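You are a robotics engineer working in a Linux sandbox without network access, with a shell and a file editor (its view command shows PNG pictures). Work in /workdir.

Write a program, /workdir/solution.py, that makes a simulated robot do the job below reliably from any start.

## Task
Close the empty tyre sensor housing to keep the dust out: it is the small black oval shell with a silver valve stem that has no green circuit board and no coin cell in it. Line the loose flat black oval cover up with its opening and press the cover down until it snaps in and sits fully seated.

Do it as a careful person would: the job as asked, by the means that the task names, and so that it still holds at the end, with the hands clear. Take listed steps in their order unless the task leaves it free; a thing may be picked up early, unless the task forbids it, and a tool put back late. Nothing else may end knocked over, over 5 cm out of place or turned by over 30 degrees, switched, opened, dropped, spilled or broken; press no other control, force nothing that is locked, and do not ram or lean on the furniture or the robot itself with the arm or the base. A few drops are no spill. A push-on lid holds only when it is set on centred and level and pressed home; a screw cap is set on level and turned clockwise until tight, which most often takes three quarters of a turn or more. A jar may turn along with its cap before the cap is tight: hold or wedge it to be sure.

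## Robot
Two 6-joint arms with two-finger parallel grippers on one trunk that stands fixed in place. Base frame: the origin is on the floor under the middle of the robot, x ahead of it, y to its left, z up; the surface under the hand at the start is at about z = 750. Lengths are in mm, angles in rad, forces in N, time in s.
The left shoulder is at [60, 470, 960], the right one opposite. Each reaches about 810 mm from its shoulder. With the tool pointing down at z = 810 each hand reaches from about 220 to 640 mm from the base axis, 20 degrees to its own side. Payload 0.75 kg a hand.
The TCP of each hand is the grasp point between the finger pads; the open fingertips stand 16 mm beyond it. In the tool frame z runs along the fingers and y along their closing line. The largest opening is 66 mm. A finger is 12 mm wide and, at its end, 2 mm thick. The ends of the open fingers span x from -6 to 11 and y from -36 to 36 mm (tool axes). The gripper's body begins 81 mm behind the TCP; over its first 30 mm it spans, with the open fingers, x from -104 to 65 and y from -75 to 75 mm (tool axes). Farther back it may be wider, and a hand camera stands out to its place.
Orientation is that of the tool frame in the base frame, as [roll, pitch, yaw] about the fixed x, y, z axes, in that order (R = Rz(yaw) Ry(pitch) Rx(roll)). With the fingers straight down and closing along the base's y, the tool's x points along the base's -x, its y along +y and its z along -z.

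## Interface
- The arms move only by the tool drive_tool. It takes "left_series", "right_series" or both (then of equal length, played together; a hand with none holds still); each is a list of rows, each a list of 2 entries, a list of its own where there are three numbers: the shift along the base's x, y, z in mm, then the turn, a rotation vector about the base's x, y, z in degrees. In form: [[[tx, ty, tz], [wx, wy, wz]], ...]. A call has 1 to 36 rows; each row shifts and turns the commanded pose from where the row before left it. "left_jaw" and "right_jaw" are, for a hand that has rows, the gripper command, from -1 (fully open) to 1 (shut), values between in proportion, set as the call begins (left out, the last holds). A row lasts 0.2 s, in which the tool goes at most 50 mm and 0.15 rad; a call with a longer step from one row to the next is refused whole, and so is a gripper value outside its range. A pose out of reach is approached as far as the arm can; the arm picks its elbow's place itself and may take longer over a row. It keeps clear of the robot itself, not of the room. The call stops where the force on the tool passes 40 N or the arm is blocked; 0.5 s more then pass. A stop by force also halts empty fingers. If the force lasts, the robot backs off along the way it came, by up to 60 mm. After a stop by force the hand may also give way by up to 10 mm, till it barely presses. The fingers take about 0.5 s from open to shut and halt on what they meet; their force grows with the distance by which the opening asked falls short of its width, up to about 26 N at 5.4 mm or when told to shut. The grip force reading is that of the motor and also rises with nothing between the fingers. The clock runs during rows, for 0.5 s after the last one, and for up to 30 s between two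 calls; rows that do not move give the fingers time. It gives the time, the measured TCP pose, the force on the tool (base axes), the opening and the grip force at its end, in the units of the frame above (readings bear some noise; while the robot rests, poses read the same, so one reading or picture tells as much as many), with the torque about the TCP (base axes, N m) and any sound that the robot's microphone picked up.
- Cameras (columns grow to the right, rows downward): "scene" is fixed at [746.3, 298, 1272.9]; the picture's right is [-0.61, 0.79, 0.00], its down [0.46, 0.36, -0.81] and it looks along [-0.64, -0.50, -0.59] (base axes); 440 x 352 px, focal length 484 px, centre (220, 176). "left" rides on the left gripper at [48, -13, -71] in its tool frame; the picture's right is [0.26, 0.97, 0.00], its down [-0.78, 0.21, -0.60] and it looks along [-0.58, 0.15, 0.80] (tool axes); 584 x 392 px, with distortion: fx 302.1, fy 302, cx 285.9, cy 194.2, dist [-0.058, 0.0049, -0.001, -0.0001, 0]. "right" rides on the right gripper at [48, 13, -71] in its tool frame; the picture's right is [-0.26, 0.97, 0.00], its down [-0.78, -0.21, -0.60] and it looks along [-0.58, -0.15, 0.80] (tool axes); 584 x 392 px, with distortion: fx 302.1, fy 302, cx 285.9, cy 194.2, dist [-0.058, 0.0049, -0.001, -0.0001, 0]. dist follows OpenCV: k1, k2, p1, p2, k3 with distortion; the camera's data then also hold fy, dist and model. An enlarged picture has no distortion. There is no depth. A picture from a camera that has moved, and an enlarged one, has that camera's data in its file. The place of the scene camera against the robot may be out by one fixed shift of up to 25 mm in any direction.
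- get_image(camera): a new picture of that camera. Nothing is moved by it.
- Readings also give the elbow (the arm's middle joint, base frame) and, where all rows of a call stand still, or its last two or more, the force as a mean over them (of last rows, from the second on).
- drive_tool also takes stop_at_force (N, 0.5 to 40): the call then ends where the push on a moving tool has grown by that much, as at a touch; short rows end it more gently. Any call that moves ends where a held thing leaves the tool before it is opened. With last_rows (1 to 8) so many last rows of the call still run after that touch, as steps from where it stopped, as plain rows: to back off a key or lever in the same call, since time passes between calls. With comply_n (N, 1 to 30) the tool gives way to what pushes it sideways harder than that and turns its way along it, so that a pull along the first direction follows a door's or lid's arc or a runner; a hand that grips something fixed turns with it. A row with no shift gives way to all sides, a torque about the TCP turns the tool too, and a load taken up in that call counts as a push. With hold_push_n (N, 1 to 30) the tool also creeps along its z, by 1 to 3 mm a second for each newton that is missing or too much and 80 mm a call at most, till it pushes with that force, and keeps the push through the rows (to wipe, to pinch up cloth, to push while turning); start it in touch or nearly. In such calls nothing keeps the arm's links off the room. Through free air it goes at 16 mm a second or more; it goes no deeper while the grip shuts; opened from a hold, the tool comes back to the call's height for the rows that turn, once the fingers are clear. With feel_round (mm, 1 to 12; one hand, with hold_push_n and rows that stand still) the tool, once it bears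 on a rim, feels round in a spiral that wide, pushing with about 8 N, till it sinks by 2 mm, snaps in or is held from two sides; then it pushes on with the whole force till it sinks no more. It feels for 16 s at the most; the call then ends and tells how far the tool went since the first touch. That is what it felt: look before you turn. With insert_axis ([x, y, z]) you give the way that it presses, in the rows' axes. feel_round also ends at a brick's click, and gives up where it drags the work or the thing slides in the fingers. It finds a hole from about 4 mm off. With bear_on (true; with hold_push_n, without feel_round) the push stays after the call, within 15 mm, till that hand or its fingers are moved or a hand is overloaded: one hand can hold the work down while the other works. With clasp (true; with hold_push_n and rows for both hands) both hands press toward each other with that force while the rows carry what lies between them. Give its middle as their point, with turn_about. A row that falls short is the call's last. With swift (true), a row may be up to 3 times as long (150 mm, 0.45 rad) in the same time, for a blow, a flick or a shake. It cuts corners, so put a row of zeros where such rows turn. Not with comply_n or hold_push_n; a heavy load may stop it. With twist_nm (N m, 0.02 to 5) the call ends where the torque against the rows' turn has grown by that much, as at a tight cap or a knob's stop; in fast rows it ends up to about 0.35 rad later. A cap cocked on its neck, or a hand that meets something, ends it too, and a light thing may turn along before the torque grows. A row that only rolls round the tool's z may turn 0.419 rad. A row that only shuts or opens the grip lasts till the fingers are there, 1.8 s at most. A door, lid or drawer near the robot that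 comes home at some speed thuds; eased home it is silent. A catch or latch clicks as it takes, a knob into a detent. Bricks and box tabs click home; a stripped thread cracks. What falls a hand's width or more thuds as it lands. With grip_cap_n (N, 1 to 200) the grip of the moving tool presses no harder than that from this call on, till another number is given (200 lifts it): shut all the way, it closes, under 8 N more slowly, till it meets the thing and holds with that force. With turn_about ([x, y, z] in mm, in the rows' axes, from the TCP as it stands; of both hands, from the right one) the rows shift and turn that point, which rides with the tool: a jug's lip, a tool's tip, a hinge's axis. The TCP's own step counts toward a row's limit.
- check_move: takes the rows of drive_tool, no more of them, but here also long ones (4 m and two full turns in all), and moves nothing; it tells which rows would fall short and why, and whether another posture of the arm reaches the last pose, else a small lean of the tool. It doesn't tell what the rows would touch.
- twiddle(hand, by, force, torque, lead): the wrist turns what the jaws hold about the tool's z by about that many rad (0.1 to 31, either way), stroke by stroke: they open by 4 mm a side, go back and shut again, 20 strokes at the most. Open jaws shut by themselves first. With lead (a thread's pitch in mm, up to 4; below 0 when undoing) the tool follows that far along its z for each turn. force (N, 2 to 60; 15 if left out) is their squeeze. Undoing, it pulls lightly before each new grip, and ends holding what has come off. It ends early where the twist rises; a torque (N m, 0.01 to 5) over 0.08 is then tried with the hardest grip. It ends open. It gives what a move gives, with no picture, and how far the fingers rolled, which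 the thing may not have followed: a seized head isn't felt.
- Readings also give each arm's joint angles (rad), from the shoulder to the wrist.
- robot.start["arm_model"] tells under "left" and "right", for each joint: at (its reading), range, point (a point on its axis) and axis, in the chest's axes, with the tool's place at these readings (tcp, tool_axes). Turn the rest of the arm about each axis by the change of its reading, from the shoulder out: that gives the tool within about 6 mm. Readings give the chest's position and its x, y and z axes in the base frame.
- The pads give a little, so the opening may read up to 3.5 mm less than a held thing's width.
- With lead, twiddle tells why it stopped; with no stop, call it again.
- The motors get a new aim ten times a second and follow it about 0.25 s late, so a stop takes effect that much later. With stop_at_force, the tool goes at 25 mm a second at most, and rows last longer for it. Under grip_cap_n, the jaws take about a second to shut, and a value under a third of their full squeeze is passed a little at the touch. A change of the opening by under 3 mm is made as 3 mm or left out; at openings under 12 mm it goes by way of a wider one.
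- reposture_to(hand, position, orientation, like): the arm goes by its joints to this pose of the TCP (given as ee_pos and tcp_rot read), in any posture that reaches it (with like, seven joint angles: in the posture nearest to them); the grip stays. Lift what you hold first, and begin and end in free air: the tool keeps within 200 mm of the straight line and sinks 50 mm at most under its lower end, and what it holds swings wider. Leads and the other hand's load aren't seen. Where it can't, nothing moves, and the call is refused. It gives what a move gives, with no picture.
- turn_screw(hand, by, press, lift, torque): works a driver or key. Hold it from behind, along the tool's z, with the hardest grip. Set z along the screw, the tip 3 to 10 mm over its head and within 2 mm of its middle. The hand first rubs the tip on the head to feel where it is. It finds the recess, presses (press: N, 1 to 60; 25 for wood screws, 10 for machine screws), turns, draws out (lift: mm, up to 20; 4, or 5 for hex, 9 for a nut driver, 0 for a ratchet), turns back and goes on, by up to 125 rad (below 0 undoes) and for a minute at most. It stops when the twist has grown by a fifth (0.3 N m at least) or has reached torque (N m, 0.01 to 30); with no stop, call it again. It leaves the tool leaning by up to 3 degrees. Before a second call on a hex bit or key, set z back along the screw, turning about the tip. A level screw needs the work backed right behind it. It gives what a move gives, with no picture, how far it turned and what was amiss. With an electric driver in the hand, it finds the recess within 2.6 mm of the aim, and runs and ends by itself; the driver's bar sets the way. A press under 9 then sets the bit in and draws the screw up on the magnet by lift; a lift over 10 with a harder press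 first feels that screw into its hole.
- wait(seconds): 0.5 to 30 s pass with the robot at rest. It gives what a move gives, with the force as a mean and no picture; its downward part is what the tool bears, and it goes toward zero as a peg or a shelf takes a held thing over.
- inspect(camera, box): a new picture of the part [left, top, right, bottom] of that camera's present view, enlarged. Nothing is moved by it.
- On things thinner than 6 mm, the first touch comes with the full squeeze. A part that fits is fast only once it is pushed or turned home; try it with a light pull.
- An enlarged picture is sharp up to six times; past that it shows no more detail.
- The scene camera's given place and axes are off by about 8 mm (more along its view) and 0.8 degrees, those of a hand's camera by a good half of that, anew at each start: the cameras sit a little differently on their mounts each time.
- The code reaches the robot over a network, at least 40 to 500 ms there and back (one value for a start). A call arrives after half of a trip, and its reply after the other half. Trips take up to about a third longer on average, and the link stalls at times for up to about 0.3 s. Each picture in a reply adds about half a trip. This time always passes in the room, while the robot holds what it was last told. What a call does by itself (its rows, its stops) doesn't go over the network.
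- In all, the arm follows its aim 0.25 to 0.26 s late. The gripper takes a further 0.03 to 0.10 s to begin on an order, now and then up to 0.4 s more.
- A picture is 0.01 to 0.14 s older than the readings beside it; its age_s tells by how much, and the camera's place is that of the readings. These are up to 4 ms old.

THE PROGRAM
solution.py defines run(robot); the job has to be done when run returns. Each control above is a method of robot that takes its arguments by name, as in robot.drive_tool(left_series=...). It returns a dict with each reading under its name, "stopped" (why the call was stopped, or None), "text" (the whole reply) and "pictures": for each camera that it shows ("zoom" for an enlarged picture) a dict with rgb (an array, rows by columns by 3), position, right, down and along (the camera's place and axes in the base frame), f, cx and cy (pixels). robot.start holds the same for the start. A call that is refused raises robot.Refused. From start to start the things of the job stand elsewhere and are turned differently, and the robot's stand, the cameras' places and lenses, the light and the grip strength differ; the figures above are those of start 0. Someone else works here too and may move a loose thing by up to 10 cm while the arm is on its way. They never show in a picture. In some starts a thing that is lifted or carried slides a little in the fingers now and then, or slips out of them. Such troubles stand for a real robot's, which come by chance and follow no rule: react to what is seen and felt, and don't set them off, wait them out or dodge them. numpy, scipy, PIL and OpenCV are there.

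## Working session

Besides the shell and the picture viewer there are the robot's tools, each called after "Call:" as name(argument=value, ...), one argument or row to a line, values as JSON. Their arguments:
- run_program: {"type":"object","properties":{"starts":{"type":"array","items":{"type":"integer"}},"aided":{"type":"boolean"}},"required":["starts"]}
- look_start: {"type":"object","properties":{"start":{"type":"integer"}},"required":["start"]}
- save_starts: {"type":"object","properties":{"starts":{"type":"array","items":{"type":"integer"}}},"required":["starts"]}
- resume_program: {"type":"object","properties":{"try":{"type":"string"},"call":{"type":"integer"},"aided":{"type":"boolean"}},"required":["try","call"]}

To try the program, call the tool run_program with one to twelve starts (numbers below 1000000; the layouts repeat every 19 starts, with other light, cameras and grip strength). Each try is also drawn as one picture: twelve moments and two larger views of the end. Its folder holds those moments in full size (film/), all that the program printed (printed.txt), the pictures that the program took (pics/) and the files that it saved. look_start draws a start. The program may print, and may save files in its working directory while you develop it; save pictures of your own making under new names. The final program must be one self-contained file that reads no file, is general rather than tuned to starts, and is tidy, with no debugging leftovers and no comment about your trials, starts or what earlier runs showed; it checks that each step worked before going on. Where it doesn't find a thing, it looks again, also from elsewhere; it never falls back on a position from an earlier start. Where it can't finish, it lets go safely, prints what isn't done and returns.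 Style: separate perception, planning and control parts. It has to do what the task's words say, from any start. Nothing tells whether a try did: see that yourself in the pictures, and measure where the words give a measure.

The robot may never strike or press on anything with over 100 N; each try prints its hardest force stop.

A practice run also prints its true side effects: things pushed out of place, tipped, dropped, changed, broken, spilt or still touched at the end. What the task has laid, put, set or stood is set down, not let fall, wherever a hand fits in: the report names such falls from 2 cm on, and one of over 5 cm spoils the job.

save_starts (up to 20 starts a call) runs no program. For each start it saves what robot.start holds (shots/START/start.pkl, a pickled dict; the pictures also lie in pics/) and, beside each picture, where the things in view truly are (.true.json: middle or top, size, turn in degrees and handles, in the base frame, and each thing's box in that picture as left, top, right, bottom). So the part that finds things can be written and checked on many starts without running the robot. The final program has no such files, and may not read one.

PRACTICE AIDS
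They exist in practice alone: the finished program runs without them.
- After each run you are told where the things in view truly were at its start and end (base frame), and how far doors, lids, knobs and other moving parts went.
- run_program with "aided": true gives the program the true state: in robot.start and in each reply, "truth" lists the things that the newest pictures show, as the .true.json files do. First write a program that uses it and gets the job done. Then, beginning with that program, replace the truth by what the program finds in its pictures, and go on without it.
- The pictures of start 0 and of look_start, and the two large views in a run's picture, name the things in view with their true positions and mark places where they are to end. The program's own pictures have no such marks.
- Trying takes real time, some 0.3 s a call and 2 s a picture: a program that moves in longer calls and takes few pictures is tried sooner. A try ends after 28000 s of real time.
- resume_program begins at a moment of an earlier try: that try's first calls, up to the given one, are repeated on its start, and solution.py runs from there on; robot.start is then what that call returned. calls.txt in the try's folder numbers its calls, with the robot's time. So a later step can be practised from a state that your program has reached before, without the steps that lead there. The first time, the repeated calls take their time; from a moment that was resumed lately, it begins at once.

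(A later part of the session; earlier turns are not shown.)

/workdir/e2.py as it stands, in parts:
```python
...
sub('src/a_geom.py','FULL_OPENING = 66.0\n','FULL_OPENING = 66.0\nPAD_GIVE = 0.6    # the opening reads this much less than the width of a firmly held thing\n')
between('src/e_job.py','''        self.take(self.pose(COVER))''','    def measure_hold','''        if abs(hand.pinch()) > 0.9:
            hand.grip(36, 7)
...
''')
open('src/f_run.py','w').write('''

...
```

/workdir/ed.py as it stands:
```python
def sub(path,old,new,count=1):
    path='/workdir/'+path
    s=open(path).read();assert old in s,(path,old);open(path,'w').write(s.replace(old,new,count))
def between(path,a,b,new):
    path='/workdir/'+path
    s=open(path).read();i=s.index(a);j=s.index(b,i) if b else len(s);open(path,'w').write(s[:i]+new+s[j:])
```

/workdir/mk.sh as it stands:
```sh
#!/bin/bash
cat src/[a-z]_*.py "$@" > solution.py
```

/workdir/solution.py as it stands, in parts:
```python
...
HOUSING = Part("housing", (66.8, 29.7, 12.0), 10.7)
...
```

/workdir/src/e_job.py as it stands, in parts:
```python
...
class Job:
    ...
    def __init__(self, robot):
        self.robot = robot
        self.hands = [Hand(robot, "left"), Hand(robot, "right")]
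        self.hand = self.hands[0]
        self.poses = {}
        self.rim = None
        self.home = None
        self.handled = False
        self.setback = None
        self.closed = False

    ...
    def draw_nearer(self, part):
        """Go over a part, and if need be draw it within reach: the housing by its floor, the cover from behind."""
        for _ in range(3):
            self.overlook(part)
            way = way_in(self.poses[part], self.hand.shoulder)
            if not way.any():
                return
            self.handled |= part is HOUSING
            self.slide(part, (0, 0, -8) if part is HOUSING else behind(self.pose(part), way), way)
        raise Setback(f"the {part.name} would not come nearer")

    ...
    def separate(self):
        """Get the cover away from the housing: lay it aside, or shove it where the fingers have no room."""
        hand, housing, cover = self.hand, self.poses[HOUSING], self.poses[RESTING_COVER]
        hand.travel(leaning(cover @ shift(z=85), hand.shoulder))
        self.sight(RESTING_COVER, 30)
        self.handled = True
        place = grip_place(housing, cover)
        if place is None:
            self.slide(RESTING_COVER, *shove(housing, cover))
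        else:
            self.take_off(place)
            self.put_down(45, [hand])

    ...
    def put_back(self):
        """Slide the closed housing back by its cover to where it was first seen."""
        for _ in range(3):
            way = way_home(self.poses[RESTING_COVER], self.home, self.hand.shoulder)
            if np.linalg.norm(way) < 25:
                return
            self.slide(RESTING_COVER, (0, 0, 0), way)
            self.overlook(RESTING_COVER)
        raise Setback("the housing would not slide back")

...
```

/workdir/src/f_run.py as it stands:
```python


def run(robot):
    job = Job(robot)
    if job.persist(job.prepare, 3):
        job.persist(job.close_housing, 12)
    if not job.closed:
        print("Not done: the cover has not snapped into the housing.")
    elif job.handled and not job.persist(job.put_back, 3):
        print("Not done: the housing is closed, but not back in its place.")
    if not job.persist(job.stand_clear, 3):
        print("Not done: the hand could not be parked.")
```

```bash
cd /workdir; cat lg.sh; ./lg.sh 052.4 170 | head -150
```

```text
#!/bin/bash
# compact log
grep -vE "press_harder|withdraw|slid |truth r cover|^    travel" runs/${1/./_start}/dbg.txt | sed -E 's/np.float64//g; s/([0-9]\.[0-9]{2})[0-9]+/\1/g; s/ +/ /g' | cut -c1-${2:-170}
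DROP 4 (490, 20, 0)
 truth housing [381.0, -95.0, 763.0] -102.0 0 [750.0, 776.0]
[1] c9 l scan<survey<take_s hous 6/87 rel [-149.52 25.35 -221.15 -0.19 -2.3 -89.41] abs [395.8 88.8 754. ] 90.6 [ 1.9 -2. ]
[1] c9 l scan<survey<take_s cove 1.0 rel [-150.18 26.72 -221.23 0.91 4.1 -90.6 ] abs [396.5 87.4 753.9] 89.4 [-1.5 2.8]
[2] c10 l scan<survey<take_s hous 64/78 rel [-111.66 217.36 -206.6 1.21 2.98 -102.24] abs [ 358.2 -103.3 767.6] 77.8 [-0.8 2.2]
[3] c13 r overlook<draw_near hous 74/87 rel [-43.02 4.07 -96.08 -1.59 3.16 173.94] abs [363.4 -97.8 760.8] 71.7 [1.6 1.2]
[4] c16 l overlook<draw_near cove 1.0 rel [-48.57 -5.66 -97.29 -1.49 1.92 0.78] abs [399.6 94. 754.5] 90.1 [-0.9 1.7]
[5] c18 l pick_up<fetch<pers cove 0.99 rel [-21.18 -1.44 -41.97 -0.61 0.42 -0.09] abs [398.3 97.6 754. ] 90.0 [-0.3 -0.2]
[6] c20 l pick_up<fetch<pers cove 1.0 rel [-17.34 -0.52 -19.53 -0.27 -0.16 0.19] abs [398.5 97.6 754.2] 90.1 [-0.2 -0. ]
 settle 26 [-0.79 -0.02 0. 0.02 -0.03 -0.21]
[7] c27 l pick_up<fetch<pers cove 1.0 rel [-18.41 0.76 -8.46 -0.19 0.27 -0.23] abs [398.5 97.7 753.7] 90.1 [-0.2 0.3]
 touch moved [ 0.2 -0.36 -9.52 -0.23 -0. 0. ] z 750.84 [0.44, -1.07, 7.92]
[8] c30 l pick_up<fetch<pers cove 0.99 rel [-18.15 1.15 2.9 -0.14 0. -0.18] abs [398.9 97.9 753.8] 90.1 [-0.2 0.1]
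 grip 0 -> 28.4 [-4.51 -0.32 -0.18]
 grip 0 -> 27.2 [ 1.54 -0.66 -0.02]
[9] c37 l measure_hold<pick_ cove [1.0, 0.99, 1.0, 1.0, 1.0] rel [-19.01 -1.05 2.32 -0.02 0.54 3.96] abs [398.5 96.2 792.7] 94.0 [0.4 0.2]
 touch moved [ 0.04 -0.4 -10.2 -0.01 -0.11 -0.12] z 751.29 [-3.0, 4.49, 7.45]
 grip 40 -> 40.0 [ 3.47 -0.42 0.07]
[10] c50 r overlook<draw_near hous 72/87 rel [ -43.27 -3.38 -98.6 1.24 -2.24 -179.6 ] abs [363.3 -97.5 760.7] 71.8 [1.4 1.2]
[11] c52 r overlook<draw_near cove 1.0 rel [ -44.75 9.17 -104.27 0.51 -0.06 173.99] abs [338.8 4.8 753.3] 83.7 [0.4 0.3]
 truth housing [424.0, -62.0, 763.0] -121.0 0 [750.0, 776.0]
[12] c54 r pick_up<fetch<pers cove 0.96 rel [-21.53 -0.68 -42.97 -0.38 1.37 179.37] abs [338.5 6.8 753.6] 83.3 [1.1 0.1]
[13] c56 r pick_up<fetch<pers cove 0.98 rel [-18.12 0.9 -17.77 -0.02 0.41 179.77] abs [338.6 6.7 754.5] 83.3 [0.1 0.3]
 settle 59 [-0.33 -0.15 -0.7 0.04 -0.14 0.17]
[14] c60 r pick_up<fetch<pers cove 0.97 rel [ -18.23 -0.03 -8.32 0.46 -0.3 -179.85] abs [338.9 6.6 754.9] 83.3 [0.3 0.3]
 touch moved [ 0.07 -0.2 -6.9 0.01 0.11 0.06] z 752.44 [-0.81, -0.77, 8.64]
[15] c63 r pick_up<fetch<pers cove 0.93 rel [ -18.16 -0.18 1.66 0.08 0.54 -179.76] abs [339. 6.9 754.2] 83.4 [-0.4 -0.2]
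 grip 0 -> 28.0 [-3.35 0.49 0.02]
 grip 0 -> 27.2 [0. 0.1 0.1]
[16] c70 r measure_hold<pick_ cove [1.0, 1.0, 1.0, 1.0, 1.0] rel [-18.49 0.71 2.36 -0.07 -0.3 -1.99] abs [339.1 9.5 792.8] -98.9 [-0.9 -0.5]
 call 72 drive_tool ['stopped in row 9 (right hand): the held thing left the tool; the commanded pose is now the measured one'] stopped in row 9 (right hand): the held th
SETBACK the right arm stopped in row 9 (right hand): the held thing left the tool; the commanded pose is now the measured one
[18] c78 r scan<survey<take_s hous 63/87 rel [-151.13 -32.67 -228.16 3.59 -0.43 -126.89] abs [404.2 -74. 755.7] 53.1 [1.6 1.6]
[19] no cover [0.26, 0.18]
[20] no cover [0.0, 0.0]
[21] no cover [0.36, 0.26]
[22] no cover [0.0, 0.0]
[24] no cover [0.41, 0.56]
[25] no cover [0.24, 0.28]
[26] no cover [0.0]
[27] no cover [0.0, 0.0]
[28] no cover [0.0, 0.0]
[30] no cover [0.68, 0.59]
[31] c94 l scan<survey<take_s cove 1.0 rel [ -43.93 101.88 -222.03 -0.77 3.47 -124.48] abs [401.3 18.4 754.6] 55.5 [-2.4 0.9]
[32] c97 r overlook<draw_near hous 71/87 rel [ -51.25 -10.77 -93.11 1.86 -2.46 -179.84] abs [408.8 -59.1 760.2] 53.0 [1.6 1.6]
[33] c100 l overlook<draw_near cove 1.0 rel [ -39.08 -2.47 -101.93 -2.1 1.14 0.15] abs [401.1 23.3 754.1] 55.5 [-1.5 0.2]
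[34] c102 l pick_up<fetch<pers cove 0.99 rel [-15.2 -0.88 -41.26 0.53 0.04 0.38] abs [400.6 27.2 756.7] 55.8 [0.9 0. ]
[35] c104 l pick_up<fetch<pers cove 1.0 rel [-17.93 0.6 -20.83 -0.97 0.53 -0.28] abs [401.3 27.3 755.7] 55.6 [-1.2 0.4]
 settle 108 [-0.06 0.14 -1.33 -0.2 0.18 0.11]
[36] c109 l pick_up<fetch<pers cove 1.0 rel [-18. 0.33 -9.75 -0.42 0.58 0.23] abs [401.2 28. 755.2] 55.7 [-0.5 0.3]
 touch moved [ 0.23 -0.12 -11.3 -0.07 -0.09 -0. ] z 751.11 [0.62, -0.58, 8.06]
[37] c112 l pick_up<fetch<pers cove 1.0 rel [-18.02 0.71 4.71 0.18 0.7 0.66] abs [401.7 28.4 755.6] 56.0 [0.1 0.1]
 grip 0 -> 31.6 [-2.31 1.07 -0.4 ]
 grip 0 -> 31.2 [0. 0. 0.]
 grip 0 -> 27.6 [-0.08 -0.07 0.01]
 grip 0 -> 27.2 [ 0.52 -0.55 0.19]
[38] c123 l measure_hold<pick_ cove [1.0, 0.0, 1.0, 1.0, 1.0] rel [-20.29 -0.12 2.54 0.45 2. 0.37] abs [398.6 25.6 791.8] 55.7 [0.7 1.5]
 touch moved [ 0.41 -0.75 -12.72 -0.17 0. -0.11] z 751.32 [0.57, -0.6, 7.61]
 grip 40 -> 39.6 [0.94 0.3 0.3 ]
[39] c137 r overlook<draw_near hous 72/87 rel [ -42.79 -6.7 -90.81 1.5 -2.03 -179.89] abs [408.1 -58.8 760.5] 53.0 [1.5 1.5]
[40] c139 r overlook<draw_near cove 0.99 rel [ -46.51 6.9 -102.7 0.69 1.59 174.26] abs [340.4 5. 754.2] 84.0 [1.2 0.4]
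[41] c141 r pick_up<fetch<pers cove 0.95 rel [-20.38 -2.06 -43.76 -0.01 0.16 179.64] abs [340.2 7.1 754.3] 83.7 [0.5 0.2]
[42] c143 r pick_up<fetch<pers cove 0.99 rel [ -19.33 0.93 -20.47 -0.03 0.04 -179.92] abs [340.5 7. 754.8] 83.6 [-0. 0.2]
 settle 149 [ 0.49 0.38 1.14 -0.29 0.15 0.01]
[43] c150 r pick_up<fetch<pers cove 0.99 rel [ -18.77 0.35 -6.88 0.69 0.21 -179.93] abs [340.4 6.9 754.9] 83.6 [-0.2 0.1]
 touch moved [ 0.01 -0.8 -4.8 -0. -0. 0.06] z 752.54 [-1.58, -2.44, 8.64]
[44] c153 r pick_up<fetch<pers cove 1.0 rel [ -19.22 1.64 2.24 0.5 0.7 -179.96] abs [340.5 6.5 754.9] 83.6 [-0.2 0.1]
 grip 0 -> 28.0 [-2.11 0.65 0.02]
 grip 0 -> 27.2 [0.01 0.08 0.01]
[45] c161 r measure_hold<pick_ cove [0.99, 0.99, 0.99, 0.99, 0.99] rel [-20.29 1.17 2.42 0.3 -0.46 -3.47] abs [339.2 8.5 793. ] -99.5 [-0.3 -0.8]
[46] c164 r line_up<line_up<pe hous 49/54 rel [ 16.17 -7.01 -33.73 -1.02 0.87 176.32] abs [405.7 -54.5 761.5] 53.2 [ 0.8 -0.3]
[48] c167 r line_up<line_up<pe hous 43/50 rel [ 6.26 1.66 -16.54 -0.2 -0.67 176.34] abs [406.4 -56. 761.5] 53.1 [-0.2 0.3]
[49] c169 r watch<descend<line hous rim d [-0.24 -1.46] rel [ -8.04 2.45 -14.68 -0.48 -0.42 176.62] abs [407.4 -57. 761.4] 53.1 [0. 0.]
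[50] c171 r watch<descend<line hous rim d [ 0.62 -1.08] rel [-18.99 2.88 -13.14 -0.49 -0.42 176.85] abs [408.7 -57.1 761.4] 53.1 [0. 0.]
[51] c179 r watch<descend<line hous rim d [ 0.11 -0.19] rel [-20.21 1.37 -7.12 -2.07 -0.2 176.41] abs [408.9 -57.1 761.4] 53.1 [0. 0.]
 grip 34 -> 34.4 [-1.28 0.87 -0.5 ]
[52] c182 r set_on<persist cove 0.77 rel [-20.68 2.53 -4.18 0.67 -2.26 -3.42] abs [408.8 -56.5 763.9] -126.7 [ 0.2 -0.9]
 settle 188 [-0.17 0.21 0.65 -0.35 0.21 0.17]
 truth housing [424.0, -61.0, 763.0] -121.0 0 [750.0, 776.0]
 touch moved [ 1.5 1.53 -8.16 0.43 -0.39 -0.1 ] z 765.24 [-0.8, -0.24, 8.09]
 call 194 drive_tool ['heard: snap'] None
 truth housing [424.0, -62.0, 763.0] -121.0 0 [750.0, 776.0]
```

```bash
cd /workdir; for r in 049_start140 049_start145 049_start165 048_start116 048_start120; do echo $r; grep "truth housing" runs/$r/dbg.txt | uniq | cut -c1-100; done
```

```text
049_start140
      truth housing [482.0, -4.0, 763.0] 31.0 0 [750.0, 776.0]
      truth housing [434.0, 30.0, 763.0] 16.0 0 [750.0, 776.0]
      truth housing [433.0, 30.0, 763.0] 15.0 0 [750.0, 776.0]
      truth housing [420.0, 39.0, 763.0] 9.0 0 [750.0, 776.0]
      truth housing [422.0, 42.0, 763.0] 10.0 0 [750.0, 776.0]
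      truth housing [399.0, 16.0, 763.0] 10.0 0 [750.0, 776.0]
      truth housing [398.0, 14.0, 763.0] 10.0 0 [750.0, 776.0]
      truth housing [399.0, 16.0, 763.0] 10.0 0 [750.0, 776.0]
      truth housing [400.0, 16.0, 763.0] 10.0 0 [750.0, 776.0]
      truth housing [400.0, 16.0, 763.0] 11.0 0 [750.0, 776.0]
      truth housing [400.0, 17.0, 763.0] 11.0 0 [750.0, 776.0]
      truth housing [403.0, 21.0, 763.0] 10.0 0 [750.0, 776.0]
      truth housing [486.0, 14.0, 763.0] 10.0 0 [750.0, 776.0]
      truth housing [487.0, 13.0, 763.0] 10.0 0 [750.0, 776.0]
049_start145
      truth housing [462.0, 0.0, 763.0] -20.0 0 [750.0, 776.0]
      truth housing [495.0, -36.0, 763.0] -2.0 0 [750.0, 776.0]
      truth housing [498.0, -33.0, 763.0] -2.0 0 [750.0, 776.0]
      truth housing [476.0, -53.0, 763.0] -2.0 0 [750.0, 776.0]
      truth housing [475.0, -54.0, 763.0] -2.0 0 [750.0, 776.0]
      truth housing [476.0, -53.0, 763.0] -2.0 0 [750.0, 776.0]
      truth housing [477.0, -53.0, 763.0] -2.0 0 [750.0, 776.0]
      truth housing [478.0, -52.0, 763.0] -2.0 0 [750.0, 776.0]
      truth housing [479.0, -50.0, 763.0] -2.0 0 [750.0, 776.0]
      truth housing [468.0, 0.0, 763.0] -2.0 0 [750.0, 776.0]
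      truth housing [467.0, 0.0, 763.0] -2.0 0 [750.0, 776.0]
049_start165
      truth housing [458.0, 34.0, 763.0] 42.0 0 [750.0, 776.0]
      truth housing [406.0, -6.0, 763.0] 33.0 0 [750.0, 776.0]
      truth housing [402.0, -9.0, 763.0] 32.0 0 [750.0, 776.0]
      truth housing [395.0, -14.0, 763.0] 28.0 0 [750.0, 776.0]
      truth housing [395.0, -13.0, 763.0] 28.0 0 [750.0, 776.0]
      truth housing [396.0, -13.0, 763.0] 28.0 0 [750.0, 776.0]
      truth housing [396.0, -12.0, 763.0] 28.0 0 [750.0, 776.0]
      truth housing [399.0, -8.0, 763.0] 28.0 0 [750.0, 776.0]
      truth housing [459.0, 39.0, 763.0] 28.0 0 [750.0, 776.0]
      truth housing [459.0, 40.0, 763.0] 28.0 0 [750.0, 776.0]
048_start116
      truth housing [418.0, -16.0, 763.0] -87.0 0 [750.0, 776.0]
      truth housing [441.0, 33.0, 763.0] -95.0 0 [750.0, 776.0]
      truth housing [442.0, 32.0, 763.0] -95.0 0 [750.0, 776.0]
      truth housing [442.0, 31.0, 763.0] -95.0 0 [750.0, 776.0]
048_start120
      truth housing [364.0, -33.0, 763.0] 94.0 0 [750.0, 776.0]
      truth housing [318.0, -71.0, 763.0] 76.0 0 [750.0, 776.0]
      truth housing [318.0, -70.0, 763.0] 76.0 0 [750.0, 776.0]
      truth housing [318.0, -71.0, 763.0] 76.0 0 [750.0, 776.0]
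```

```bash
cd /workdir; cp -r src old/src9; python3 - <<'E'
from ed import *
sub('src/e_job.py',"        self.handled = False\n","")
sub('src/e_job.py',"            self.handled |= part is HOUSING\n","")
sub('src/e_job.py',"        self.handled = True\n","")
sub('src/f_run.py',"elif job.handled and not job.persist","elif not job.persist")
sub('src/e_job.py','"""Slide the closed housing back by its cover to where it was first seen."""','"""If the closed housing stands away from where it was first seen, slide it back there by its cover."""')
E
grep -n handled src/*.py; awk 'length>120' src/*.py; ./mk.sh; python3 -c "import solution"; wc solution.py
```

```text
 1362  7737 63830 solution.py
```

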